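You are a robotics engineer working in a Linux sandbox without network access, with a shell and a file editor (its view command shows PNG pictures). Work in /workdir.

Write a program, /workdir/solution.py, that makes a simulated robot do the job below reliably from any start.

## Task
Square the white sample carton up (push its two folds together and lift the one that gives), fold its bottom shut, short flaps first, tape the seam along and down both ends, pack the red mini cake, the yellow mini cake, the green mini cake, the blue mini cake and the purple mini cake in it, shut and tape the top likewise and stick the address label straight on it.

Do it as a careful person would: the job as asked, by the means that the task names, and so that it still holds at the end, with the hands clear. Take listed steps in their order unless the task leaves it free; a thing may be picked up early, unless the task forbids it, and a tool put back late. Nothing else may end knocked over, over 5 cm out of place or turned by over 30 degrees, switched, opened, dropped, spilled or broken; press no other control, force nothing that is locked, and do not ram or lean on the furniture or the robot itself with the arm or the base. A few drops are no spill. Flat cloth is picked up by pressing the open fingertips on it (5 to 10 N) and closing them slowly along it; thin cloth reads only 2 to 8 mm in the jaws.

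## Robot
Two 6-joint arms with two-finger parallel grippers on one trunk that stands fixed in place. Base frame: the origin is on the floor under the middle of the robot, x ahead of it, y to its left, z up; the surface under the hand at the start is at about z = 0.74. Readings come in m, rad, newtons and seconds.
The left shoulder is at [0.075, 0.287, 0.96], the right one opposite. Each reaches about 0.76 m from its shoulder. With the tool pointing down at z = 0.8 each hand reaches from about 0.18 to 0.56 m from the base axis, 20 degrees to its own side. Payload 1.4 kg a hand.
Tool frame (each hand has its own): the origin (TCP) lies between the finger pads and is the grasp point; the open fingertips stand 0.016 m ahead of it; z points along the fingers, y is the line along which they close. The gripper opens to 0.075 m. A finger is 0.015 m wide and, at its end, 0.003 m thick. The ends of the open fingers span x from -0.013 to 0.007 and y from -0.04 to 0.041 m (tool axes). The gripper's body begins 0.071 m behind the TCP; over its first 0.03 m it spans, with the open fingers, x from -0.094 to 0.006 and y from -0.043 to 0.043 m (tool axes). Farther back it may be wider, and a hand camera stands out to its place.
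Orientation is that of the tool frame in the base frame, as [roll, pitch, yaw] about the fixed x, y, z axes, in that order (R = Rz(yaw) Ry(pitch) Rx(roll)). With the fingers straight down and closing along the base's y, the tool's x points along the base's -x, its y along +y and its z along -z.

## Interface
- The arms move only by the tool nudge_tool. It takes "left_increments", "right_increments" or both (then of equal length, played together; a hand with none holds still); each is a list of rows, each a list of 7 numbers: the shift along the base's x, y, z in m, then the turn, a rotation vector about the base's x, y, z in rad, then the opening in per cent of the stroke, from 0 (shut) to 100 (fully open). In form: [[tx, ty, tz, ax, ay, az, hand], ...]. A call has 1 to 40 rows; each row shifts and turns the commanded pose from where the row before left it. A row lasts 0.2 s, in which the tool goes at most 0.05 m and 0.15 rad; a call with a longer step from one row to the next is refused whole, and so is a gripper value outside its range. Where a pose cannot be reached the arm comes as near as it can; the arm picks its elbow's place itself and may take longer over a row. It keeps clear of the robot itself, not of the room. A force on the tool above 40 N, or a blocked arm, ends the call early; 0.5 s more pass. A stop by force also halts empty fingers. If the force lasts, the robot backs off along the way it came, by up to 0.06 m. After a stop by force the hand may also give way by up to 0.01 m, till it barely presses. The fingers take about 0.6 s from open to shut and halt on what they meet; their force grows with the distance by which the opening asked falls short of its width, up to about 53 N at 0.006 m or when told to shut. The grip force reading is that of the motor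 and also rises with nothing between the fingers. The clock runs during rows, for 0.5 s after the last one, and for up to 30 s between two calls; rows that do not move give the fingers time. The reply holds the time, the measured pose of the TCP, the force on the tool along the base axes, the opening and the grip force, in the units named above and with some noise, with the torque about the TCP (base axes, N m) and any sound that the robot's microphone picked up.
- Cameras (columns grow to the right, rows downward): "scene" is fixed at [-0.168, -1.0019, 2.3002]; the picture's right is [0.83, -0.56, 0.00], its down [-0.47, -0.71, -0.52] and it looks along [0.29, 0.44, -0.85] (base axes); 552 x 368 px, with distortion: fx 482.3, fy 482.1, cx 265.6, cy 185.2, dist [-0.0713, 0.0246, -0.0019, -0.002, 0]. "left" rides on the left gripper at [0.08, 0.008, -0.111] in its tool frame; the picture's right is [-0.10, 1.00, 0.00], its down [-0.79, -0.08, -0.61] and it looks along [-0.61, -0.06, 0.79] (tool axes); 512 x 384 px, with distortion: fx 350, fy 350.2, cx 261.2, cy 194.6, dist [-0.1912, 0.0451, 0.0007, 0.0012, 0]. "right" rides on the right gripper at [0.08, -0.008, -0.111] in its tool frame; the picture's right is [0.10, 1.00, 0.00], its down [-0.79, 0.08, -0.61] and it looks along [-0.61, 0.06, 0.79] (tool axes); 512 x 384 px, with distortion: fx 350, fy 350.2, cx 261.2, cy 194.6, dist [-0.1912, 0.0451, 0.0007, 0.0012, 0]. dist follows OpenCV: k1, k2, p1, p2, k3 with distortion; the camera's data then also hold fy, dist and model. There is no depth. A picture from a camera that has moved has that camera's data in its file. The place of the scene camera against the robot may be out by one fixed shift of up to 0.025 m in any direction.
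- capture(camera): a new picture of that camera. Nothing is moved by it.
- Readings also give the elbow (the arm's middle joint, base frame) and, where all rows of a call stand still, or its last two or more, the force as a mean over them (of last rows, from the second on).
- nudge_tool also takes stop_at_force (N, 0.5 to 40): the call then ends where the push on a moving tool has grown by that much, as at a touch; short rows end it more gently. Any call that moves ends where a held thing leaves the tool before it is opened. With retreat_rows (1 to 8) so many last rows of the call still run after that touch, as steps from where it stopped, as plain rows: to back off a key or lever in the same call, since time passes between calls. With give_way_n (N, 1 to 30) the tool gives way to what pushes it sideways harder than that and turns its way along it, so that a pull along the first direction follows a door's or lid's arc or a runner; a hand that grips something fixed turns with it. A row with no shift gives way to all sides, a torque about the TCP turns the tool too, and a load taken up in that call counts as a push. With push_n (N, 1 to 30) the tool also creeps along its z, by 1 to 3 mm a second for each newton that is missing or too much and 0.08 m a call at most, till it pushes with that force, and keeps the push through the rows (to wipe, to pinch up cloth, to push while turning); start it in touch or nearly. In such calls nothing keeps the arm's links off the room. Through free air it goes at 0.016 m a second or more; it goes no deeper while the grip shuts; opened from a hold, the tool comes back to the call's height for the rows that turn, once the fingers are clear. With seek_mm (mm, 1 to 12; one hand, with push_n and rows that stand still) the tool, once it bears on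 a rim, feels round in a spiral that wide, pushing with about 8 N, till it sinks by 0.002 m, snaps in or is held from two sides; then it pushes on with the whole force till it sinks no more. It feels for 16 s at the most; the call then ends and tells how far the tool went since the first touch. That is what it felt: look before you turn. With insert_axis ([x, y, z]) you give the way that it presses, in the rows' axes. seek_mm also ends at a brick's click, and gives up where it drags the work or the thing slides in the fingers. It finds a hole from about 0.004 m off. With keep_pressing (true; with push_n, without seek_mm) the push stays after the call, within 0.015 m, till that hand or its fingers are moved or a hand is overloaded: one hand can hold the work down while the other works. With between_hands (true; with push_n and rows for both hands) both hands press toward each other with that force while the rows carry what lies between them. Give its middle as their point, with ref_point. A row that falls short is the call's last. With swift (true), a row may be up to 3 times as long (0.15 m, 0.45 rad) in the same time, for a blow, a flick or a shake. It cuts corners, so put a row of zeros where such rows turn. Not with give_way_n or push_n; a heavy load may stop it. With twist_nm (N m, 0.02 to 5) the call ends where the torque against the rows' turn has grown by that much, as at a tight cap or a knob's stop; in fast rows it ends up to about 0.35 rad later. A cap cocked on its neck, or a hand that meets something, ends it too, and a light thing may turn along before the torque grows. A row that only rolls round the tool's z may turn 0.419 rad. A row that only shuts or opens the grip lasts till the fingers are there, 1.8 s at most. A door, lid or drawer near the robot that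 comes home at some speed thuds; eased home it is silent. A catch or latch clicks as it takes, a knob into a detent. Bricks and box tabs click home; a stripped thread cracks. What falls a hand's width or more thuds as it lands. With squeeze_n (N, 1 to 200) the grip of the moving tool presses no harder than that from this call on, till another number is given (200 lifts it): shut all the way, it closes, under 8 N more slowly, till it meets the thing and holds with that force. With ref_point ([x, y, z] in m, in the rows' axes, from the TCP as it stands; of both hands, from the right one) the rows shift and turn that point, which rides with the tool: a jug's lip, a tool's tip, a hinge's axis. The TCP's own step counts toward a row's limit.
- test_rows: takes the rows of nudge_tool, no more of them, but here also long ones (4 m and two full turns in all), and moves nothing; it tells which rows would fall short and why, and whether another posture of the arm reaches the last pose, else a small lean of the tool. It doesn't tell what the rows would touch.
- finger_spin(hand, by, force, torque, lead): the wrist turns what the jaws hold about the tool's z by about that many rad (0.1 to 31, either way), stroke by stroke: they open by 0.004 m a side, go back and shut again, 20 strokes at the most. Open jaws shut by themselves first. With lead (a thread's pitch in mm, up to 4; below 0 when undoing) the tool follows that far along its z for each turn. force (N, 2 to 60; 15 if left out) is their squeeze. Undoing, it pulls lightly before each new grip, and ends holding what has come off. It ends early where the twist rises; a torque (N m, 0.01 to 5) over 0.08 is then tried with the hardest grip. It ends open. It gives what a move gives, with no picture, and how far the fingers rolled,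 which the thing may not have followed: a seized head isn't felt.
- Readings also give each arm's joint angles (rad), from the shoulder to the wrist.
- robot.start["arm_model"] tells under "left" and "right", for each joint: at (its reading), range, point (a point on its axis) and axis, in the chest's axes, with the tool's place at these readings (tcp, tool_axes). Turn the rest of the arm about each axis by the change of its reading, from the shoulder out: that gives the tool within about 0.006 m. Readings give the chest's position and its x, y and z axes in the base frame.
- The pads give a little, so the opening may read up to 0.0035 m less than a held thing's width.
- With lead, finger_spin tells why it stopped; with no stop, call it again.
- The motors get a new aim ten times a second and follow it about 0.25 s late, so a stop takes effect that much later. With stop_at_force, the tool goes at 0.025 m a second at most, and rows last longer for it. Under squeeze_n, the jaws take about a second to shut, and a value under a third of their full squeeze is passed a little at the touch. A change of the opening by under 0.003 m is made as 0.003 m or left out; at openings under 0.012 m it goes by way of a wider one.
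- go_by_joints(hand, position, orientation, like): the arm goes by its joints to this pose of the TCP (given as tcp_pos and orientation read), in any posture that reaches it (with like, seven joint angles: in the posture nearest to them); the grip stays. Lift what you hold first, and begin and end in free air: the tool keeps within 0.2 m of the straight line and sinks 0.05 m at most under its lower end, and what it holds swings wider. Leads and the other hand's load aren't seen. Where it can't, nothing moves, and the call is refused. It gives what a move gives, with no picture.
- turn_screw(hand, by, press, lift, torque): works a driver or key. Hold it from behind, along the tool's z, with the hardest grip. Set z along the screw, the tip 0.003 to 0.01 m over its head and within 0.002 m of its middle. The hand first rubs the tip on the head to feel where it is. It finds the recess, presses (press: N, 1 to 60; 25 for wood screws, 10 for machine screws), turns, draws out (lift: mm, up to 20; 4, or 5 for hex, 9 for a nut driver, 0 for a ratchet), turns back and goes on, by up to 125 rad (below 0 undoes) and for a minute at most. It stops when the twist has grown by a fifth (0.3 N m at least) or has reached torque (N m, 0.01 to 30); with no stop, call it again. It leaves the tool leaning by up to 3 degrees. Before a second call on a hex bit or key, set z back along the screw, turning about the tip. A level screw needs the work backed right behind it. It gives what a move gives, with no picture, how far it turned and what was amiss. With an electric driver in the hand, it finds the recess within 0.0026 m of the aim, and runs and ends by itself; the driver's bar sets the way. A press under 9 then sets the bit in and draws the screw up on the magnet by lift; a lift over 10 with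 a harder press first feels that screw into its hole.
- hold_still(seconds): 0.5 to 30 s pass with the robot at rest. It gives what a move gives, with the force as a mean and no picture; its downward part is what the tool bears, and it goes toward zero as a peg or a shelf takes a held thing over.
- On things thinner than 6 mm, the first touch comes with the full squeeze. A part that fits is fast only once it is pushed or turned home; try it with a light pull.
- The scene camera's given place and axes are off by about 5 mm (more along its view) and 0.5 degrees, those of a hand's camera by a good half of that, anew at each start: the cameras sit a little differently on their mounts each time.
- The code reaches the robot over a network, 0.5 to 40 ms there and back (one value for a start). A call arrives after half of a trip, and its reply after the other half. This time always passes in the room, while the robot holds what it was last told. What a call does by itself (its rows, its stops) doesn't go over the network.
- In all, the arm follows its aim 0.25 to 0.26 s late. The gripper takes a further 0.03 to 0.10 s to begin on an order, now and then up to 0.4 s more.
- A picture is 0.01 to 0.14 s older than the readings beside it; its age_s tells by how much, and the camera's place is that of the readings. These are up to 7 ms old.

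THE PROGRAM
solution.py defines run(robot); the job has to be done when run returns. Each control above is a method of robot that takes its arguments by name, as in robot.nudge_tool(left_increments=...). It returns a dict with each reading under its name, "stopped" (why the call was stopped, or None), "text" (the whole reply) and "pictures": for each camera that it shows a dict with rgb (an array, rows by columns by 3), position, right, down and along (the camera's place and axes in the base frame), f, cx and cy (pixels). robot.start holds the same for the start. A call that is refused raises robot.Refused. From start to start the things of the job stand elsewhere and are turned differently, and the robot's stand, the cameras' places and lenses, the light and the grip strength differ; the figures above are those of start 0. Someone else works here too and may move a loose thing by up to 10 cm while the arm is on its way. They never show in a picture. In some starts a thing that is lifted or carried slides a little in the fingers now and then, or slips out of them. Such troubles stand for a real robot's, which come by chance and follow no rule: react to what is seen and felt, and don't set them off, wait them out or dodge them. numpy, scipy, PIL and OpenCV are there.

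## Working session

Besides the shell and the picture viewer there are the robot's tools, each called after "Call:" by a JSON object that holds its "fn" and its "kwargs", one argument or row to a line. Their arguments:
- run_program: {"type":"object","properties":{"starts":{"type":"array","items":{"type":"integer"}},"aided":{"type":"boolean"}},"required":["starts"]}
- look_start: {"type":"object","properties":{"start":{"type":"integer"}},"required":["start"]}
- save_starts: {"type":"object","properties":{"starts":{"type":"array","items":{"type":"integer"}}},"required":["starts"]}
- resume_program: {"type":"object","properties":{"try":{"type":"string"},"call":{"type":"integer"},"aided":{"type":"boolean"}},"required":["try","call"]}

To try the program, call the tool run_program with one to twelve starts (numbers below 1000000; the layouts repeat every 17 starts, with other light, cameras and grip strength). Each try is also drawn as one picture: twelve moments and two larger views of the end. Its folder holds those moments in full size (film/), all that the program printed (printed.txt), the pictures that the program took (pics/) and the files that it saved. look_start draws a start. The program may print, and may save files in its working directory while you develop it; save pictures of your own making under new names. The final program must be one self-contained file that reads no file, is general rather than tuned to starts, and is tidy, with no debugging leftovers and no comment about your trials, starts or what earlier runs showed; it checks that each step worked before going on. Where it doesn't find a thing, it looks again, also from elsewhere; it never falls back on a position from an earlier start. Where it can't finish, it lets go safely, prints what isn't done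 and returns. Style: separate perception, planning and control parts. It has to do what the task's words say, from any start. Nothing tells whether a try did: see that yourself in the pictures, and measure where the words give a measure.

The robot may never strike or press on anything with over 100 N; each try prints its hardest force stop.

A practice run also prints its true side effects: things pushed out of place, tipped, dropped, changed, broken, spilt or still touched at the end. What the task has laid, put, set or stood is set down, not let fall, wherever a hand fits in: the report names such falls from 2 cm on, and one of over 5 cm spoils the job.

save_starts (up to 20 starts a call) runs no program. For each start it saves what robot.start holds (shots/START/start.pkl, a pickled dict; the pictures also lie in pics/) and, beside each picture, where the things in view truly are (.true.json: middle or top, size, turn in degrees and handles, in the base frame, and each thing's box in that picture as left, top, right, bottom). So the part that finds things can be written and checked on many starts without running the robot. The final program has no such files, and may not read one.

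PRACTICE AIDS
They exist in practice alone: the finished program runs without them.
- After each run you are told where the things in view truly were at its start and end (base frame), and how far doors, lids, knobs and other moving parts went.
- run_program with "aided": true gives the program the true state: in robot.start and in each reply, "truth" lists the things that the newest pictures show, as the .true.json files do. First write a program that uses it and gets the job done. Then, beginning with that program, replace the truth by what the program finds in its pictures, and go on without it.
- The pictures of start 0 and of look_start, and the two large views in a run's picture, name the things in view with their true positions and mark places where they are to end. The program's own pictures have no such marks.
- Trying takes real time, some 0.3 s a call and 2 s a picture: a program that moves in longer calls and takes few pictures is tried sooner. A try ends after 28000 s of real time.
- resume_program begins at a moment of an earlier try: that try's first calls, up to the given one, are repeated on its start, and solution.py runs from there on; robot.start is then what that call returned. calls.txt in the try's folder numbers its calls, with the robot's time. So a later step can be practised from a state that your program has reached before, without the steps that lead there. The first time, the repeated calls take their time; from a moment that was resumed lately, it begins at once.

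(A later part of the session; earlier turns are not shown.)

```bash
cd /workdir/dev && cat plans.py
```

```text
from mover import *


# =====================================================================================
# Planning: the motions of each step
# =====================================================================================
STEEP = ATTITUDES[ATTITUDES[:, 2, 2] < -0.75]
FLAP_ENTRY, PINCH_OPENING, OFF_FLAP = 0.052, 0.035, pose((0, 0, 0.046))
STANDING = ("feeder", "bench", "trunk")
WORKING_YAW, TAPING_YAW = -85 * DEG, -60 * DEG


def plan_view(arms, hand, target, direction, distance=0.42):
    """A pose from which the hand's camera looks at the target, as nearly as can be along the direction."""
    sight = unit(vec(-0.47, -0.046 * SIDE[hand], 0.88))
    options = []
    for reach in (distance, distance - 0.07):
        poses = poses_at([target], ATTITUDES, vec(0.08, 0, -0.111) + reach * sight)[0]
        options.append(poses[ATTITUDES @ sight @ unit(direction) > 0.6])
    poses = np.concatenate(options)
    merits = arms.merits(hand, poses, STROKE, alone=False, ends=0) - 0.1
    other, radii = arms.spheres(OTHER[hand], arms.aimed(OTHER[hand]))
    eyes = poses[:, :3, 3] + poses[:, :3, :3] @ vec(0.08, 0, -0.111)
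    line = eyes[:, None] + np.linspace(0.1, 0.7, 7)[:, None] * (target - eyes)[:, None]
    hidden = np.clip(0.05 - gaps_between((line, np.zeros(7)), (other, radii)), 0, 0.1)
    swing = np.abs(arms.model[hand].rough_joints(poses) - arms.posture(hand)).max(1)
    liking = 0.4 * poses[:, :3, :3] @ sight @ unit(direction) - 0.025 * swing - 2 * hidden + 0.3 * np.linalg.norm(eyes - target, axis=1)
    return best(poses, merits, "look", 0.2, np.where(merits > 0, liking, -9))


def plan_drag(arms, carton, goal, spots):
    """Closed fingertips on spots of the carton's upper side, and their paths as they take it to the goal."""
    cartons = [carton.moved_to(between(carton.T, goal, part)) for part in np.linspace(0, 1, 4)]
    poses = {hand: poses_at([c.at(*spot) for c in cartons], STEEP) for hand, spot in spots.items()}
    merits = {hand: [np.minimum(arms.merits(hand, row, 0, ("carton", "table"), c.blocks(), ends=4), -0.62 - STEEP[:, 2, 2])
                     for row, c in zip(poses[hand], cartons)] for hand in spots}
    if len(spots) == 2:
        return smoothest_pair(arms, poses, merits, 0)
    path, merit = smoothest(poses["right"], merits["right"])
    return {"right": path}, merit


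def clearance(arms, points, names):
    """The least distance between points and the named things."""
    return min(block.distance(points).min() for name in names for block in arms.things[name].blocks())


def fold_tool(hand, flat, along_wall, height):
    """A closed fingertip on the middle line of the flat carton, measured from the middle of its lower long wall."""
    place, yaw = footing(flat)
    u, tilt = heading(yaw), {"left": 32, "right": 25}[hand] * DEG
    return placed(frame(SIDE[hand] * u * np.sin(tilt) - EZ * np.cos(tilt), x=cross(u, EZ)), TIP, tf(on_table(place, yaw), (along_wall, 0, height)))


def on_arc(flat, angle):
    """The right hand on the carton's right fold when the short walls stand at this angle (degrees)."""
    return fold_tool("right", flat, LENGTH / 2 + 0.169 * np.cos(angle * DEG), 0.002 + 0.169 * np.sin(angle * DEG))


def squaring_poses(flat):
    return {"left": np.array([fold_tool("left", flat, *spot) for spot in ((-0.137, 0.004), (-0.12, 0.004), (-0.16, 0.05), (-0.22, 0.12))]),
            "right": np.array([fold_tool("right", flat, 0.31, 0.007)] + [on_arc(flat, angle) for angle in (20, 60, 100, 138)])}


def squaring_sweep(flat):
    return np.concatenate([lying_carton(*footing(flat), shear * DEG).points() for shear in (88, 0, -48)])


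def standing_site(arms, yaw):
    """The pose on the table at which the standing carton is best worked on."""
    sites = [on_table((x, y), yaw) for x in np.arange(0.41, 0.5, 0.01) for y in np.arange(-0.29, -0.235, 0.01)]
    merits = []
    for site in sites:
        points = Carton(site @ pose(TOP * EZ)).points()
        merits.append(10 * min(clearance(arms, points, STANDING), arms.things["bench"].inside(points).min() + 0.035))
    return best(sites, merits, "stand the carton", 0.25, [-norm(site[:2, 3] - (0.43, -0.24)) for site in sites])


def plan_squaring_site(arms, flat):
    """The flat carton at the nearest place where it can be squared and then stood up."""
    here, movable = footing(flat), [name for name in arms.things if name not in (*STANDING, "table")]
    sites = [here] + [(vec(x, y), yaw * DEG) for x in np.arange(0.35, 0.5, 0.02) for y in np.arange(-0.25, -0.16, 0.02) for yaw in (-100, -90, -80)]
    sites.sort(key=lambda site: norm(site[0] - here[0]) + 0.2 * abs(site[1] - here[1]))
    stand, found = standing_site(arms, WORKING_YAW), (-9, flat)
    with arms.ignoring(movable):
        for place, yaw in sites:
            there = lying_carton(place, yaw, FLAT)
            merit = 10 * min(clearance(arms, squaring_sweep(there), STANDING), arms.things["bench"].inside(np.r_[place, 0]) - 0.08)
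            for hand, poses in squaring_poses(there).items():
                if merit > found[0]:
                    merit = min(merit, arms.merits(hand, poses, 0, ("table",)).min())
            if merit > found[0]:
                merit = min(merit, plan_stand_up(arms, lying_carton(place, yaw, 0), stand, HEIGHT / 2 + FLAP)[2] + 0.05)
            if merit > found[0]:
                found = (merit, there)
            if merit > (0.06 if place is here[0] else 0.13):
                break
    require(found[0], "square the carton")
    return flat if separation(found[1], flat) < 0.012 else found[1]


def plan_stand_up(arms, carton, site, foot):
    """The right hand's path as it holds the upper flap and rolls the lying carton onto its far end, which is `foot`
    from the middle. Returns the pose that meets the flap, the path, its merit and the carton at the end."""
    corner, apex = vec(0, -(WIDTH + CARD) / 2, -foot), np.arctan2(foot + 0.05, 0.175)
    first, yaw, last = azimuth(carton.T[:3, 0]), azimuth(site[:3, 0]), tf(site, (0, corner[1], 0))
    start = tf(pose((*carton.T[:2, 3], TABLE_Z - corner[1]), lying(first)), corner)
    tips = np.r_[np.linspace(0, apex, 5), np.linspace(apex, PI / 2, 5)[1:]]
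    cartons = [carton.moved_to(placed(lying(first + (yaw - first) * part) @ rx(-tip), corner, start + (last - start) * part))
               for tip, part in zip(tips, np.minimum(1, tips / apex))]
    slopes = np.arange(0, 125, 5) * DEG
    grips = np.array([pose((0, side, 0.065), frame(vec(0, np.sin(slant * DEG), -np.cos(slant * DEG)), y=flip * EX))
                      for side in (-0.04, 0, 0.04) for slant in range(-45, 46, 15) for flip in (1, -1)])
    merits = np.full((len(tips), len(grips), len(slopes)), -1.0)
    for row, c, tip in zip(merits, cartons, tips):
        lead = np.interp(tip, [0, apex, PI / 2], [0, 18 * DEG, -25 * DEG])
        fit = (slopes - tip > lead - 1e-6) & (slopes - tip < (31 if tip == 0 else 46) * DEG)
        flaps = np.array([c.flap(FAR_FLAP, tip - slope) for slope in slopes[fit]])
        row[:, fit] = arms.merits("right", flaps[None] @ grips[:, None], 0.02, ("carton",), c.blocks((FAR_FLAP,)), ends=6)
    meets = np.array([[pose((carton.flap(FAR_FLAP) @ grip)[:3, 3], (cartons[0].flap(FAR_FLAP, -slope) @ grip)[:3, :3]) for slope in slopes[:7]]
                      for grip in grips])
    for back in (0, FLAP_ENTRY):
        merits[0, :, :7] = np.minimum(merits[0, :, :7], arms.merits("right", drawn_back(meets, back), 0.05, ("carton",)) - 0.05)
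    k, chosen, merit = roomiest(merits, 6)
    return meets[k, chosen[0]], [c.flap(FAR_FLAP, tip - slopes[j]) @ grips[k] for c, tip, j in zip(cartons, tips, chosen)], merit, cartons[-1]


def plan_lay_down(arms, carton):
    """The right fingertip presses beside the far top edge of the upside-down carton, tips it beyond its balance and lets it down
    by sliding up its face. Returns the path, its merit and the lying carton."""
    foot, spot = vec(0, (WIDTH + CARD) / 2, -HEIGHT / 2 - FLAP), vec(0, 0.066, TOP)
    cartons = [carton.moved_to(carton.T @ placed(rx(-tip * DEG), foot, foot - slide * EY))
               for tip, slide in ((0, 0), (12, 0), (24, 0), (35, 0.012), (45, 0.034), (56, 0.034), (64, 0.034), (90, 0.04))]
    points = [c.at(*spot) for c in cartons[:5]]
    poses = poses_at(points + [points[-1] + rise * EZ for rise in (0.03, 0.06, 0.11)], ATTITUDES)
    merits = [np.minimum(arms.merits("right", row, 0, ("carton",), c.blocks(), ends=6), -ATTITUDES[:, :, 2] @ c.T[:3, 2] - upright)
              for row, c, upright in zip(poses, cartons, (0.65, 0.6, 0.5, 0.3, 0.1, -1, -1, -1))]
    return (*smoothest(poses, merits), cartons[-1].other_end())


def plan_turning_site(arms, carton):
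    """The upside-down carton at the nearest place where it can be laid down and then stood on its bottom."""
    others = [name for name in arms.things if name not in ("carton", "table")]
    sites = [carton] + [carton.moved_to(pose((x, y, carton.T[2, 3]), rz(yaw * DEG)))
                        for x in np.arange(0.33, 0.47, 0.025) for y in np.arange(-0.33, -0.2, 0.03) for yaw in (-70, -82, -94)]
    sites.sort(key=lambda site: separation(site, carton))
    stand, found = standing_site(arms, WORKING_YAW), (-9, carton)
    for site in sites:
        sweep = np.concatenate([site.points(), site.points() + 0.19 * site.T[:3, 1]])
        merit = 10 * min(clearance(arms, sweep, others), arms.things["bench"].inside(sweep).min() + 0.035)
        if merit > found[0]:
            _, laying, lying_down = plan_lay_down(arms, site)
            merit = min(merit, laying)
        if merit > found[0]:
            merit = min(merit, plan_stand_up(arms, lying_down, stand, TOP)[2])
        if merit > found[0]:
            found = (merit, site)
        if merit > (0.05 if site is carton else 0.15):
            break
    require(found[0], "turn the carton over")
    return carton if separation(found[1], carton) < 0.015 else found[1]


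def flap_grips(key, leans=(0,)):
    """Pinches of a flap's free edge in the flap's frame, by (manner, slant along the edge)."""
    half = (WIDTH, LENGTH)[key[1]] / 2 - 0.025
    return np.array([[placed(ry(lean * DEG) @ frame(vec(0, np.sin(slant), -np.cos(slant)), y=flip * EX), TIP, (0, side, 0.06))
                      for slant in np.arange(-80, 81, 10) * DEG] for side in np.linspace(-half, half, 7) for flip in (1, -1) for lean in leans])


def pinch_merits(arms, hand, key, grips, cartons, loose):
    """Merits of pinches for holding a flap in all these states of the carton, and for coming and going in the loose ones."""
    return np.min([arms.merits(hand, c.flap(key) @ grips, 0.004, ("carton",), c.blocks((key,))) for c in cartons] +
                  [arms.merits(hand, c.flap(key) @ shift @ grips, PINCH_OPENING, ("carton",), c.blocks((key,)), ends=0)
                   for c in loose for shift in (np.eye(4), OFF_FLAP)] +
                  [arms.merits(hand, loose[0].flap(key) @ grips, 0.004, ("carton",), loose[0].blocks(), ends=12)], 0)


def plan_spread(arms, carton, site, angle):
    """Both hands' paths as they hold the long flaps, slide the carton to the site and bend the flaps outward,
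    and the carton as they leave it."""
    there = Carton(raised(site, carton.T[2, 3] - TABLE_Z), carton.flaps)
    cartons = [carton, there] + [there.folded({key: part * angle for key in LONG_FLAPS}) for part in (0.5, 1)]
    poses, merits = {}, {}
    for hand, key in zip(SIDE, (FAR_FLAP, NEAR_FLAP)):
        grips = flap_grips(key, (0, 10)).reshape(-1, 4, 4)
        poses[hand] = np.array([carton.flap(key) @ OFF_FLAP] + [c.flap(key) for c in cartons] + [cartons[2].flap(key) @ OFF_FLAP])[:, None] @ grips
        merits[hand] = pinch_merits(arms, hand, key, grips, cartons, cartons[::2])
    paths, merit = best_pair(arms, poses, merits, PINCH_OPENING)
    require(merit, "spread the long flaps")
    return paths, cartons[2]


def plan_fold(arms, hand, carton, key, last, beside=None):
    """One hand folds a flap to the last angle (degrees): it pinches it and rolls it most of the way, then opens and presses on
    with the outer fingertip. Returns the poses of the pinch, the steps of the roll and those of the fingertip."""
    def at(angle):
        return carton.folded({key: angle * DEG})

    grips, (rolled, force) = flap_grips(key), (62, 5.5) if key in LONG_FLAPS else (55, 3.5)
    pinched = [at(angle) for angle in (carton.flaps[key] / DEG, carton.flaps[key] / DEG / 2 + 12, 24, 45, rolled)]
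    stages = [(rolled + 7, 12, 0.02), (rolled + 13, 38, 0.034), (rolled / 2 + 54, 70, 0.04), (last, 95, 0.04)]
    merits, steps = [pinch_merits(arms, hand, key, grips, pinched, pinched[:1])], []
    for angle, lag, opening in stages:
        tips = TIP + grips[..., 0, 1, None] * opening / 2 * EY
        poses = np.array([[at(angle).flap(key) @ placed(ry(lag * DEG) @ grip[:3, :3], tip, tf(grip, TIP) + CARD / 2 * EX)
                           for grip, tip in zip(*row)] for row in zip(grips, tips)])
        merits.append(arms.merits(hand, poses, opening, ("carton",), at(angle).blocks((key,) * (lag < 60)), ends=4))
        steps.append((poses, tips, opening))
    if beside is not None:
        merits[-1] = kept_apart(arms, hand, poses, merits[-1], opening, beside)
    k, slants, merit = roomiest(np.array(merits), 2)
    require(merit, "fold a flap")
    return ([T @ grips[k, slants[0]] for T in (carton.flap(key) @ OFF_FLAP, carton.flap(key))],
            [Step(c.flap(key) @ grips[k, slants[0]], (1 - force) * EZ) for c in pinched[1:]],
            [Step(poses[k, j], -force * EZ, tips[k, j], opening) for (poses, tips, opening), j in zip(steps, slants[1:])])


def plan_trapping(arms, carton):
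    """The folds of the left short flap by the right hand, which stays on it, and of the far flap over it by the left hand."""
    far = plan_fold(arms, "left", carton.folded({LEFT_FLAP: PI / 2}), FAR_FLAP, 90)
    centres, radii = arms.spheres("left", far[0] + [step.T for step in far[1][:3]], PINCH_OPENING)
    edge = carried(carton.flap(FAR_FLAP, 48 * DEG), balls((0, -0.12, 0.08), (0, 0.12, 0.08), 0.012, 13))
    beside = np.concatenate([centres, np.tile(edge[:, :3], (len(centres), 1, 1))], 1), np.r_[radii, edge[:, 3]]
    return plan_fold(arms, "right", carton, LEFT_FLAP, 100, beside), far


def plan_crease(arms, hand, carton, key):
    """Open fingers astride a wall: the inner one presses the folded flap down, then they close on both. Returns the steps."""
    grips, merits, steps = flap_grips(key), [], []
    for angle, gap, force in ((45, 0.02, 0), (75, 0.012, 2), (95, 0.01, 3.5), (115, 0.008, 3.5), (132, 0.002, 4), (143, 0, 3), (152, 0, 2)):
        inner = ry(-angle * DEG) @ vec(CARD / 2, 0, 0.058)
        opening = CARD / 2 + gap - inner[0]
        poses = carton.hinge(*key) @ pose(inner + vec(opening / 2, 0, -0.06)) @ grips
        merits.append(np.minimum(arms.merits(hand, poses, opening, ("carton",), carton.folded({key: PI}).blocks((key,), (key,)), ends=4),
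                                 -0.55 - grips[..., 2, 2]))
        steps.append((poses, force, opening))
    k, (j,), merit = roomiest(np.min(merits, 0)[None])
    require(merit, "crease a flap")
    return [Step(poses[k, j], -force * EZ, opening=opening) for poses, force, opening in steps]


def plan_press(arms, hand, carton, spots, opening=0.0, beside=None, what="press on the carton", alone=True):
    """Fingertips that press on the shut carton at one of the spots; open ones stand astride the seam."""
    u, v, up = carton.T[:3, :3].T
    attitudes = ATTITUDES[ATTITUDES[:, 2, 2] < -0.55]
    if opening:
        attitudes = np.array([frame(u * np.sin(lean) - up * np.cos(lean), y=flip * v) for lean in np.arange(-30, 60, 5) * DEG for flip in (1, -1)])
    poses = poses_at([carton.at(x, y, TOP + 0.002) for x, y in spots], attitudes).reshape(-1, 4, 4)
    top = [Block(carton.T, (-END, END), (-WIDTH / 2, WIDTH / 2), (-TOP, TOP))]
    merits = np.minimum(*(arms.merits(hand, T, opening, ("carton",), top, alone, ends=4) for T in (poses, pose(0.05 * EZ) @ poses)))
    if beside is not None:
        merits = kept_apart(arms, hand, poses, merits, opening, beside)
    return best(poses, merits, what, 0.25, -0.03 * poses[:, 2, 2])


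def gun_grip(slant, along_handle, flip):
    return pose((along_handle, 0.032, -0.007), frame(vec(np.sin(slant * DEG), 0, -np.cos(slant * DEG)), x=flip * EX))


TAPING_GRIP = gun_grip(12, -0.188, 1)
CARRYING_GRIPS = np.array([TAPING_GRIP] + [gun_grip(slant, along_handle, -1) for slant, along_handle in ((10, -0.215), (25, -0.2), (40, -0.195))])


def gun_merits(arms, gun, grips):
    poses = gun.T @ grips
    return np.minimum(*(arms.merits("right", T, 0.045, ("gun", "table"), gun.blocks()[:2]) for T in (poses, pose(0.06 * EZ) @ poses)))


def gun_upright(carton, x, z, raised):
    """The gun with its roller at (x, z) on the seam's plane, rolling toward -x, the handle raised so many degrees from that way."""
    ahead = -unit(carton.T[:3, 0] * vec(1, 1, 0))
    return pose(carton.at(x, 0, z), frame(cross(EZ, ahead), x=-np.cos(raised * DEG) * ahead - np.sin(raised * DEG) * EZ))


def cake_grips(tilts, yaws):
    """Poses of the tool in a cake's frame: the fingers close level, and the tool tilts about that line."""
    return np.array([pose((0, 0, 0.029), rz(yaw * DEG) @ ry(tilt * DEG) @ FINGERS_DOWN) for tilt in tilts for yaw in yaws])


CAKE_OPENING, CAKE_TILTS, CAKE_YAWS = 0.075, (-50, -40, -30, -20, -10, 0, 10, 20), range(0, 360, 15)


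def cake_merits(arms, hand, name, T):
    """Merits by (tilt, yaw) of the grips on a cake that stands at T."""
    poses = T @ cake_grips(CAKE_TILTS, CAKE_YAWS)
    table = np.minimum(*(arms.merits(hand, P, CAKE_OPENING, (name,), ends=0) * 1.5 for P in (pose(0.008 * EZ) @ poses, pose(0.06 * EZ) @ poses)))
    return table.reshape(len(CAKE_TILTS), -1)


def plan_packing(arms, name, carton, spot):
    """For each tilt of the grip, the right hand's roomiest way to lower a cake into the carton and slide it along the floor to its spot.
    Returns paths of the tool and their merits."""
    first, last, y = spot
    leans = np.array([pose((0, 0, 0.02 + 0.022 * np.sin(lean * DEG)), expm(heading(way) * lean * DEG)) @ pose((0, 0, -0.02))
                      for lean, count in ((0, 1), (8, 6), (15, 8)) for way in np.arange(count) * 2 * PI / count])
    held = leans[None] @ cake_grips(CAKE_TILTS, CAKE_YAWS)[:, None]
    paths = np.array([carton.T @ pose(vec(*place) + FLOOR * EZ) @ held for place in (
        (0.7 * first, 0, 0.12), (first, y, 0.052), (first, y, 0.006), (last, y, 0.004), (last, y, 0.04))])
    walls = carton.blocks([key for key in carton.flaps if key[0] == -1])
    merits = np.min([arms.merits("right", poses, 0.066, ("carton", name), walls, ends=0) for poses in paths], 0)
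    merits = (np.minimum(merits, 0.25) + leans[:, 2, 2] - 1).reshape(len(CAKE_TILTS), -1)
    return paths.reshape(len(paths), len(merits), -1, 4, 4).swapaxes(0, 1)[np.arange(len(merits)), :, merits.argmax(1)], merits.max(1)


LABEL_GRIPS = np.array([pose((0.001 - Feeder.LABEL[0] / 2, 0, 0), frame(rz(skew * DEG) @ ry(pitch * DEG) @ EX, y=flip * EZ))
                        for skew in (0, -15, 15, -30, 30) for pitch in (20, 30) for flip in (1, -1)])


def label_on(carton, back=0.0, height=0.0, pitch=0.0):
    """The frame of the label as it is brought onto the middle of the carton's top, held at its left end."""
    half = Feeder.LABEL[0] / 2
    return carton.T @ pose((-half - 0.015 - back, 0, TOP + height), ry(pitch * DEG)) @ pose((half, 0, 0))


def plan_gun_move(arms, gun, places, liking, taping=False):
    """A grip on the gun and one of the places (guns) to put it; for taping, one where the taping grip fits."""
    others = [name for name in arms.things if name not in ("gun", "table")]
    first, found = gun_merits(arms, gun, CARRYING_GRIPS), (-9, None, None)
    for k in np.argsort(-np.asarray(liking)):
        place = places[k]
        merit = 10 * min(clearance(arms, place.points(), others), arms.things["bench"].inside(tf(place.T, Gun.CENTRE)) - 0.07)
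        if merit > found[0]:
            merits = gun_merits(arms, place, CARRYING_GRIPS)
            both = np.minimum(first, merits)
            merit = min(merit, both.max(), merits[0] if taping else 9)
            if merit > found[0]:
                found = (merit, CARRYING_GRIPS[both.argmax()], place)
        if found[0] > 0.08:
            break
    require(found[0], "move the tape gun")
    return found[1:]


def gun_places(yaws):
    return [Gun.lying_at((x, y), yaw * DEG) for x in np.arange(0.36, 0.53, 0.02) for y in np.arange(-0.72, -0.55, 0.02) for yaw in yaws]


def separation(a, b):
    """How far apart two places of a thing are, with turns counted in."""
    return norm(tf(a.T, a.MIDDLE) - tf(b.T, b.MIDDLE)) + 0.1 * norm(difference(a.T, b.T)[3:])


WALL_RUN, TOP_RUN = END + Gun.ROLLER, TOP + Gun.ROLLER
TAPE_PATH = [
    # roller x, z; least and most raise of the handle; force along x, z
    (WALL_RUN + 0.035, TOP - 0.055, 115, 135, 0, 0),
    (WALL_RUN + 0.005, TOP - 0.055, 115, 135, 0, 0),
    (WALL_RUN, TOP - 0.055, 115, 135, -4.5, 0),
    (WALL_RUN, TOP - 0.03, 115, 135, -4.5, 1),
    (WALL_RUN, TOP - 0.003, 110, 130, -4, 1),
    (WALL_RUN - 0.002, TOP_RUN + 0.001, 105, 120, -2, 1),
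    (END - 0.004, TOP_RUN + 0.003, 95, 110, -1, -1),
    (END - 0.016, TOP_RUN, 85, 100, -1, -7),
    (END - 0.05, TOP_RUN, 80, 100, -1, -9),
    (0.03, TOP_RUN, 80, 100, -1, -11),
    (-0.02, TOP_RUN, 70, 95, -1, -11),
    (-0.065, TOP_RUN, 60, 90, -1, -10),
    (-0.1, TOP_RUN, 50, 75, -1, -6),
    (-END + 0.003, TOP_RUN, 35, 50, -0.5, -3),
    (-WALL_RUN + 0.002, TOP_RUN - 0.003, 30, 40, 0.5, -1.5),
    (-WALL_RUN, TOP - 0.01, 25, 35, 2.5, -0.7),
    (-WALL_RUN, TOP - 0.028, 25, 30, 4, -0.7),
    (-WALL_RUN, TOP - 0.047, 25, 30, 4, -0.7),
    (-WALL_RUN, TOP - 0.066, 25, 30, 4, -0.7)]
HAND_OVER = 9


def plan_taping(arms, carton, grip):
    """The raise of the gun's handle (degrees) at each point of the tape's path, and the least merit."""
    raises = np.arange(25, 140, 5)
    merits = []
    for x, z, least, most, _, _ in TAPE_PATH:
        row = arms.merits("right", [gun_upright(carton, x, z, raised) @ grip for raised in raises], 0.022, ("carton", "gun"), ends=0)
        merits.append([np.where((raises >= least) & (raises <= most), np.minimum(row, 0.25) - 0.0005 * np.abs(raises - (least + most) / 2), -1)])
    _, chosen, merit = roomiest(np.array(merits), 6)
    return raises[chosen], merit
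```

```bash
cd /workdir/dev && cat things.py mover.py drive.py
```

```text
from planning import *


# =====================================================================================
# The things of the job
# =====================================================================================
LENGTH, WIDTH, HEIGHT, FLAP, CARD = 0.2435, 0.1735, 0.101, 0.086, 0.0035
SHORT_HEIGHT = HEIGHT - 2 * CARD
END, TOP, FLOOR = (LENGTH + CARD) / 2, (HEIGHT + CARD) / 2, (CARD - SHORT_HEIGHT) / 2
LEFT_FLAP, RIGHT_FLAP, NEAR_FLAP, FAR_FLAP = (1, 0, -1), (1, 0, 1), (1, 1, -1), (1, 1, 1)
LONG_FLAPS, SHORT_FLAPS = (NEAR_FLAP, FAR_FLAP), (LEFT_FLAP, RIGHT_FLAP)
FLAT = 88 * DEG


class Carton:
    """The carton's frame lies in its middle, x along the seam and z through the end that is being worked on.
    Flaps are named (end, axis, side); their angles count inward from the wall. Shear is what it lacks of being square."""
    MIDDLE = vec(0, 0, 0)

    def __init__(self, T, flaps=None, shear=0.0):
        self.T, self.shear = T, shear
        self.flaps = dict(flaps or {(end, axis, side): 0.0 for end in (1, -1) for axis in (0, 1) for side in (1, -1)})

    def at(self, x, y, z):
        return tf(self.T, (x, y, z))

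    def moved_to(self, T):
        return Carton(T, self.flaps, self.shear)

    def folded(self, flaps):
        return Carton(self.T, {**self.flaps, **flaps}, self.shear)

    def other_end(self):
        """The same carton with its frame turned to the other end."""
        flaps = {(-end, axis, -side if axis else side): angle for (end, axis, side), angle in self.flaps.items()}
        return Carton(self.T @ pose(R=rx(PI)), flaps, -self.shear)

    def hinge(self, end, axis, side):
        """Frame on a flap's crease: x outward, z along the wall toward the flap."""
        skew = rz(-self.shear)
        if axis:
            middle, outward = skew[:, 1] * WIDTH / 2 * side + end * HEIGHT / 2 * EZ, side * EY
        else:
            middle, outward = EX * LENGTH / 2 * side + end * SHORT_HEIGHT / 2 * EZ, side * skew[:, 0]
        return self.T @ pose(middle, frame(end * EZ, x=outward))

    def flap(self, key, angle=None):
        """The crease's frame, turned inward with its flap."""
        return self.hinge(*key) @ pose(R=ry(-(self.flaps[key] if angle is None else angle)))

    def blocks(self, without=(), without_walls=()):
        blocks = []
        for key in self.flaps:
            half = (WIDTH, LENGTH)[key[1]] / 2
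            if key[0] == 1 and key not in without_walls:
                blocks.append(Block(self.hinge(*key), (-CARD / 2, CARD / 2), (-half, half), (-HEIGHT, 0)))
            if key not in without:
                blocks.append(Block(self.flap(key), (-CARD / 2, CARD / 2), (-half, half), (0, FLAP)))
        return blocks

    def points(self):
        """Points on the outlines of the walls and flaps."""
        outline = np.array([(0, y, z) for y in np.linspace(-1, 1, 7) for z in (-1, 0, 1)])
        return np.concatenate([tf(block.T, outline * block.half) for block in self.blocks()])


def on_table(place, yaw=0.0, height=0.0):
    return pose((place[0], place[1], TABLE_Z + height), rz(yaw))


def lying(yaw):
    """Axes of a carton that lies on a long wall with its working end toward the robot."""
    return rz(yaw) @ rx(PI / 2)


def lying_carton(place, yaw, shear, flaps=None):
    """A carton on its long wall, the middle of that wall at the place."""
    middle = vec(np.sin(shear) * WIDTH / 2, CARD / 2 + max(0.003, np.cos(shear) * WIDTH / 2), 0)
    return Carton(pose((place[0], place[1], TABLE_Z), lying(yaw)) @ pose(middle), flaps, shear)


def footing(carton):
    """Place and yaw of the wall on which a carton lies."""
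    return carton.at(-np.sin(carton.shear) * WIDTH / 2, 0, 0)[:2], azimuth(carton.T[:3, 0])


class Gun:
    """The tape gun's frame lies in its roller, x from the handle to the roller, y toward the roll and z along the roller."""
    MASS, CENTRE, MIDDLE = 0.42, vec(-0.125, 0.045, 0), vec(-0.1415, 0.0505, 0)
    ROLLER, HALF_WIDTH = 0.012, 0.029
    BALLS = np.vstack([balls((0, 0, -0.015), (0, 0, 0.015), 0.015, 2), balls((-0.03, 0.012, 0), (-0.055, 0.015, 0), 0.027, 2),
                       [np.r_[vec(-0.1045, 0.059, 0) + 0.031 * heading(a), 0.029] for a in np.arange(8) * PI / 4],
                       balls((-0.15, 0.005, -0.011), (-0.15, 0.09, -0.011), 0.018, 3), balls((-0.17, 0.032, 0), (-0.283, 0.032, 0), 0.017, 5)])

    def __init__(self, T):
        self.T = T

    @classmethod
    def lying_at(cls, place, yaw):
        return cls(on_table(place, yaw, cls.HALF_WIDTH) @ pose(-cls.MIDDLE))

    def points(self):
        return tf(self.T, [(x, y, z) for z in (-0.025, 0.025) for x, y in (
            (0.012, 0), (-0.02, 0.04), (-0.06, -0.005), (-0.06, 0.09), (-0.1045, 0.113), (-0.15, 0.095), (-0.15, 0), (-0.22, 0.032), (-0.295, 0.032))])

    def blocks(self):
        return [Block(self.T, (-0.158, -0.05), (0.0, 0.113), (-0.029, 0.029)), Block(self.T, (-0.06, 0.012), (-0.012, 0.04), (-0.029, 0.029)),
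                Block(self.T, (-0.295, -0.15), (0.021, 0.043), (-0.029, 0.017))]


class Cake:
    """A mini cake; its frame lies in the middle of its base."""
    RADIUS, HEIGHT = 0.0275, 0.04
    BALLS = np.array([np.r_[0.009 * heading(a)[:2], 0.02, 0.02] for a in np.arange(4) * PI / 2])

    def __init__(self, T):
        self.T = T

    def blocks(self):
        return [self]

    def distance(self, points):
        local = tf(inv(self.T), points)
        outside = np.stack([np.hypot(local[..., 0], local[..., 1]) - self.RADIUS, np.abs(local[..., 2] - self.HEIGHT / 2) - self.HEIGHT / 2], -1)
        return np.sqrt((np.maximum(outside, 0) ** 2).sum(-1)) + np.minimum(outside.max(-1), 0)


class Feeder:
    """The label feeder; its frame lies in the middle of the label, x from the free end inward."""
    LABEL, HEIGHT = vec(0.114, 0.076), 0.075

    def __init__(self, T):
        self.T = T

    def blocks(self):
        return [Block(self.T, (-0.033, 0.087), (-0.06, 0.06), (-self.HEIGHT, 0)), Block(self.T, (-0.057, 0.057), (-0.038, 0.038), (-0.001, 0.001))]


class Bench:
    """The free part of the table: its frame lies on the near edge, x inward; the board's foot stands `depth` behind it."""

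    def __init__(self, T, depth):
        self.T, self.depth = T, depth

    def inside(self, points):
        """How far points lie behind the near edge."""
        return tf(inv(self.T), points)[..., 0]

    def edge(self, y):
        return -self.inside(vec(0, y, 0)) / self.T[0, 0]

    def blocks(self):
        return [Block(self.T @ pose((self.depth, 0, 0), ry(12 * DEG)), (0, 0.3), (-1, 1), (-0.1, 0.45))]


def carried(T, spheres):
    return np.c_[tf(T, spheres[:, :3]), spheres[:, 3]]
from search import *


class Mover(Arms):
    """Arms that find their own way among the known things."""

    def __init__(self, robot):
        super().__init__(robot)
        self.things = {"table": TABLE, "trunk": TRUNK}
        self.held = {hand: np.zeros((0, 4)) for hand in SIDE}

    def blocks(self, without=()):
        return [block for name, thing in self.things.items() if name not in without for block in thing.blocks()]

    @contextlib.contextmanager
    def ignoring(self, names):
        """Plan as if these things were gone."""
        known = self.things
        self.things = {name: thing for name, thing in known.items() if name not in names}
        try:
            yield
        finally:
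            self.things = known

    def shape(self, hand, opening=None):
        return np.vstack([hand_balls(hand, self.goal[hand].opening if opening is None else opening), self.held[hand]])

    def posture(self, hand):
        return self.model[hand].joints_for(self.aimed(hand))

    def spheres(self, hand, poses, opening=None):
        return arm_balls(self.model[hand], self.model[hand].rough_joints(np.asarray(poses)), self.shape(hand, opening))

    def room(self, hand, opening=None, without=(), alone=False):
        other = OTHER[hand]
        return Room(self.model[hand], self.shape(hand, opening), self.blocks(without), None if alone else self.spheres(other, self.aimed(other)))

    def merits(self, hand, poses, opening=None, without=(), touched=(), alone=True, ends=2):
        """How roomy each pose is: the least of joint margin (rad) and clearance (dm).
        The fingers' ends count for nothing, and the hand may come close to the touched blocks."""
        poses = np.asarray(poses)
        postures = self.model[hand].rough_joints(poses.reshape(-1, 4, 4))
        merits = joint_margin(postures)
        reached = merits > -0.05
        if reached.any():
            room = self.room(hand, opening, without, alone)
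            room.in_hand = room.in_hand[ends:]
            room_merits = 10 * room.clearance(postures[reached])
            if touched:
                room_merits = np.minimum(room_merits, 0.05 + 20 * gaps(*arm_balls(room.model, postures[reached], room.in_hand), touched))
            merits[reached] = np.minimum(merits[reached], room_merits)
        return merits.reshape(poses.shape[:-2])

    def way(self, hand, target, opening):
        q = self.model[hand].joints_for(target) if np.ndim(target) == 2 else target
        if joint_margin(q) < -0.1:
            raise Failure("a pose is beyond the reach of the %s arm" % hand)
        return self.room(hand, max(self.goal[hand].opening, opening)).route(self.posture(hand), q)

    def travel(self, targets, opening=None, **options):
        """Move hands to postures or poses, round whatever is in the way; both at once where they stay well apart."""
        opening = {hand: self.goal[hand].opening if opening is None else opening[hand] if isinstance(opening, dict) else opening for hand in targets}
        waiting = list(targets)
        while waiting:
            routes = {hand: route for hand in waiting for route in [self.way(hand, targets[hand], opening[hand])] if route}
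            if not routes:
                stuck = OTHER[waiting[0]]
                if len(waiting) < 2 or norm(self.posture(stuck) - PARK[stuck]) < 0.01:
                    raise Failure("the %s arm has no free way" % waiting[0])
                self.travel({stuck: PARK[stuck]})
                continue
            if len(routes) == 2:
                a, b = (arm_balls(self.model[hand], self.postures_along(hand, routes[hand]), self.shape(hand, STROKE)) for hand in SIDE)
                if min(gaps_between((a[0][i], a[1]), (b[0][j], b[1])).min() for i, j in (np.s_[5:, :-5], np.s_[:, :], np.s_[:-5, 5:])) < 0.03:
                    del routes["left"]
            stop = self.swing(routes, opening, **options)
            if stop:
                raise Failure("an arm was stopped on its way: %s" % stop)
            waiting = [hand for hand in waiting if hand not in routes]
        for hand in self.adrift & set(targets):
            with contextlib.suppress(self.robot.Refused):
                self.jump(hand, inverse(hand, self.aim[hand]), self.goal[hand])

    def take(self, hand, spheres, mass=0.0, centre=(0, 0, 0)):
        """From now on the hand carries these spheres and this mass, given in the tool frame."""
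        self.held[hand], self.model[hand].load = spheres, (mass, np.asarray(centre, float))

    def let_go(self, hand, opening):
        self.take(hand, np.zeros((0, 4)))
        self.grip(hand, opening)
"""dev driver: truth-backed finders, checkpoints, dry world"""
import glob, time, copy
import job as J
from job import *
from lab import Lab, log, pickle, os, sys, traceback
from lab2 import true_carton
np.set_printoptions(precision=3,suppress=True,linewidth=200)
EDGE={3:.22,11:.33,15:.17,10:.25}
def relabel(c,guess):
    best=None
    for s in ((1,1,1),(1,-1,-1),(-1,1,-1),(-1,-1,1)):
        T=c.T@pose(R=np.diag(s).astype(float)); score=np.trace(T[:3,:3].T@guess.T[:3,:3])
        if best is None or score>best[0]: best=(score,Carton(T,{(e*s[2],a,d*s[a]):v for (e,a,d),v in c.flaps.items()},c.shear*s[2]))
    return best[1]
def truth_carton(truth):
    """frame with z toward the top end"""
    loc={'left':-EX,'right':EX,'front':EY,'back':-EY}
    shear=(90-truth.get('right wall',truth.get('left wall'))['now'])*DEG; best=None
    for sh in (shear,-shear):
        c=Carton(np.eye(4),None,sh); P=[];Q=[]
        for k,t in truth.items():
            w=k.split()
            if k=='carton': P.append(c.hinge(1,1,1)[:3,3]*vec(1,1,0)); Q.append(t['centre'])
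            elif w[-1]=='flap':
                key=(1 if w[1]=='top' else -1,int(w[0] in('front','back')),int(loc[w[0]].sum())); P.append(c.hinge(*key)[:3,3]); Q.append(t['pivot']); c.flaps[key]=t['now']*DEG
            elif w[-1]=='wall': P.append(c.hinge(1,int(w[0]=='back'),int(loc[w[0]].sum()))[:3,3]*vec(1,1,0)); Q.append(t['centre'])
        P,Q=np.array(P),np.array(Q); R,e=Rotation.align_vectors(Q-Q.mean(0),P-P.mean(0)); R=R.as_matrix(); c.T=pose(Q.mean(0)-R@P.mean(0),R)
        if best is None or e<best[0]: best=(e,c)
    return best[1],best[0]
def show(c):
    f=lambda e:' '.join('%d'%round(c.flaps[(e,)+k[1:]]/DEG) for k in (LEFT_FLAP,RIGHT_FLAP,NEAR_FLAP,FAR_FLAP))
    return 'at %s yaw %.1f z%s shear %.1f LRNF %s / %s'%(c.T[:3,3],azimuth(c.T[:3,0])/DEG,c.T[:3,2].round(2),c.shear/DEG,f(1),f(-1))
def cake_colours(views,cakes):
    hues=dict(red=0,yellow=25,green=52,blue=112,purple=142); S=np.zeros((len(cakes),5))
    for v in views:
        hsv=cv2.cvtColor(v.rgb,cv2.COLOR_RGB2HSV).astype(float)
        for i,t in enumerate(cakes):
            uv=v.project(np.array([vec(*t['centre'])+.016*heading(a)+.015*EZ for a in range(6)]))
            for u,w in uv[v.shows(uv)].astype(int):
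                if hsv[w,u,1]>130 and hsv[w,u,2]>40: S[i]+=[abs(wrap(hsv[w,u,0]-h,180))<12 for h in hues.values()]
    from scipy.optimize import linear_sum_assignment
    return {COLOURS[j]:cakes[i] for i,j in zip(*linear_sum_assignment(-S))}
class Truth:
    def __init__(s,lab,start): s.r=lab; s.start=start
    def keep(s,kind,views,expected,true,**k):
        pickle.dump(dict(kind=kind,views=views,expected=expected,true=true,n=s.r.n,**k),open('see_%03d_%s.pkl'%(s.r.n,kind),'wb'))
    def gun(s): t=s.r.truth['red tape gun']; return Gun.lying_at(t['centre'],t['yaw']*DEG)
    def feeder(s): t=s.r.truth['address label']; return Feeder(pose(t['centre'],rz((t['yaw']+90)*DEG)))
    def find_things(s,views,scene):
        c=truth_carton(s.r.truth)[0]; c=relabel(c,Carton(pose(R=lying(-PI/2)))); c=lying_carton(*footing(c),FLAT)
        d=dict(bench=Bench(on_table((EDGE[s.start],-.2)),.5),feeder=s.feeder(),gun=s.gun(),carton=c)
        d.update({k:Cake(on_table(t['centre'])) for k,t in cake_colours(views,list(s.r.all_cakes.values())).items()})
        s.keep('things',views+[scene],None,d); return d
    def find_carton(s,views,expected,arms):
        fresh={k:t for k,t in s.r.truth.items() if t['n']>s.r.n-len(views)}
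        c,e=truth_carton({**{k:t for k,t in s.r.truth.items() if 'wall' in k and not any('wall' in f for f in fresh)},**fresh})
        for k,t in s.r.truth.items():
            w=k.split()
            if w[-1]=='flap': c.flaps[(1 if w[1]=='top' else -1,int(w[0] in('front','back')),1 if w[0] in('right','front') else -1)]=t['now']*DEG
        c=relabel(c,expected); log('SEE',s.r.n,show(c),'off',(difference(expected.T,c.T)*np.r_[[1000]*3,[1/DEG]*3]).round(),'fit %.4f'%e)
        s.keep('carton',views,expected,c,arms=[arms.spheres(h,arms.where(h),arms.width(h)) for h in SIDE],things=dict(arms.things))
        assert c.T[:3,2]@expected.T[:3,2]>.8 and max(abs(c.flaps[k]-expected.flaps[k]) for k in c.flaps)<28*DEG,'unexpected'
        return c
    def find_cake(s,views,name,expected):
        t=min(s.r.cakes,key=lambda t:norm(t['centre']-expected.T[:3,3])); c=Cake(on_table(t['centre'])); log('CAKE',s.r.n,name,t['centre'],(c.T-expected.T)[:2,3])
        s.keep('cake',views,expected,c,name=name); return c
    def find_gun(s,views,expected): g=s.gun(); log('GUN',s.r.n,difference(expected.T,g.T)); s.keep('gun',views,expected,g); return g
    def find_feeder(s,views,expected): g=s.feeder(); s.keep('feeder',views,expected,g); return g
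    def install(s):
        for n in dir(s):
            if n.startswith('find_'): setattr(J,n,getattr(s,n))
def steps():
    close=lambda end:[(end+'_spread',Job.spread),(end+'_short',Job.fold_short_flaps),(end+'_far',Job.fold_far_flap),(end+'_long',Job.fold_long_flaps),(end+'_tape',Job.tape)]
    return ([('survey',Job.survey),('room',Job.make_room),('square',Job.square),('stand',lambda j:j.stand_up(HEIGHT/2+FLAP)),('stage',Job.stage_gun)]+close('b')
        +[('lay',Job.lay_down),('stand2',lambda j:j.stand_up(TOP))]+close('t')[:1]+[(c,lambda j,c=c:j.pack(c)) for c in COLOURS]+close('t')[1:]
        +[('label',Job.stick_label),('home',Job.return_gun)])
def checkpoint(job,lab,name,tag=''):
    a=job.arms; d={k:v for k,v in a.__dict__.items() if k not in('robot','reading')}
    pickle.dump(dict(name=name,arms=d,job={k:v for k,v in job.__dict__.items() if k not in('arms','things')},n=lab.n,truth=lab.truth,cakes=lab.cakes,all_cakes=lab.all_cakes,
        reading={k:v for k,v in a.reading.items() if k!='pictures'}),open('ck_%03d_%s%s.pkl'%(lab.n,name,tag),'wb'))
    log('CK',lab.n,name,'t=%.0f'%a.reading['time'])
def load_checkpoint(job,lab,f):
    d=pickle.load(open(f,'rb')); job.arms.__dict__.update(d['arms']); job.arms.reading=d['reading']; job.things=job.arms.things; job.arms.__dict__.setdefault('adrift',set()); job.things.update(table=TABLE,trunk=TRUNK); job.__dict__.update(d['job']); job.last=d['name']
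    lab.n,lab.truth,lab.cakes,lab.all_cakes=d['n'],d['truth'],d['cakes'],d['all_cakes']; return d['name']
def play(job,lab,after,until):
    todo=steps(); names=[n for n,_ in todo]
    for name,f in todo[names.index(after)+1 if after else 0:names.index(until)+1 if until else None]:
        f(job); checkpoint(job,lab,name); job.last=name
def run(robot,ck=None,until=None):
    lab=Lab(robot); start=int(os.getcwd().split('start')[-1]); Truth(lab,start%17).install()
    if ck:
        class S: start=pickle.load(open(ck,'rb'))['reading']
        job=Job(S); job.arms.robot=lab; after=load_checkpoint(job,lab,ck)
    else: job,after=Job(lab),None
    try: play(job,lab,after,until)
    except Exception as e:
        log(traceback.format_exc()); print('FAILED',lab.n,e)
        checkpoint(job,lab,getattr(job,'last',after),'_failed')
        for c in ('scene','left','right'): job.arms.look(c)
        log('END',show(relabel(truth_carton(lab.truth)[0],job.carton)))
```

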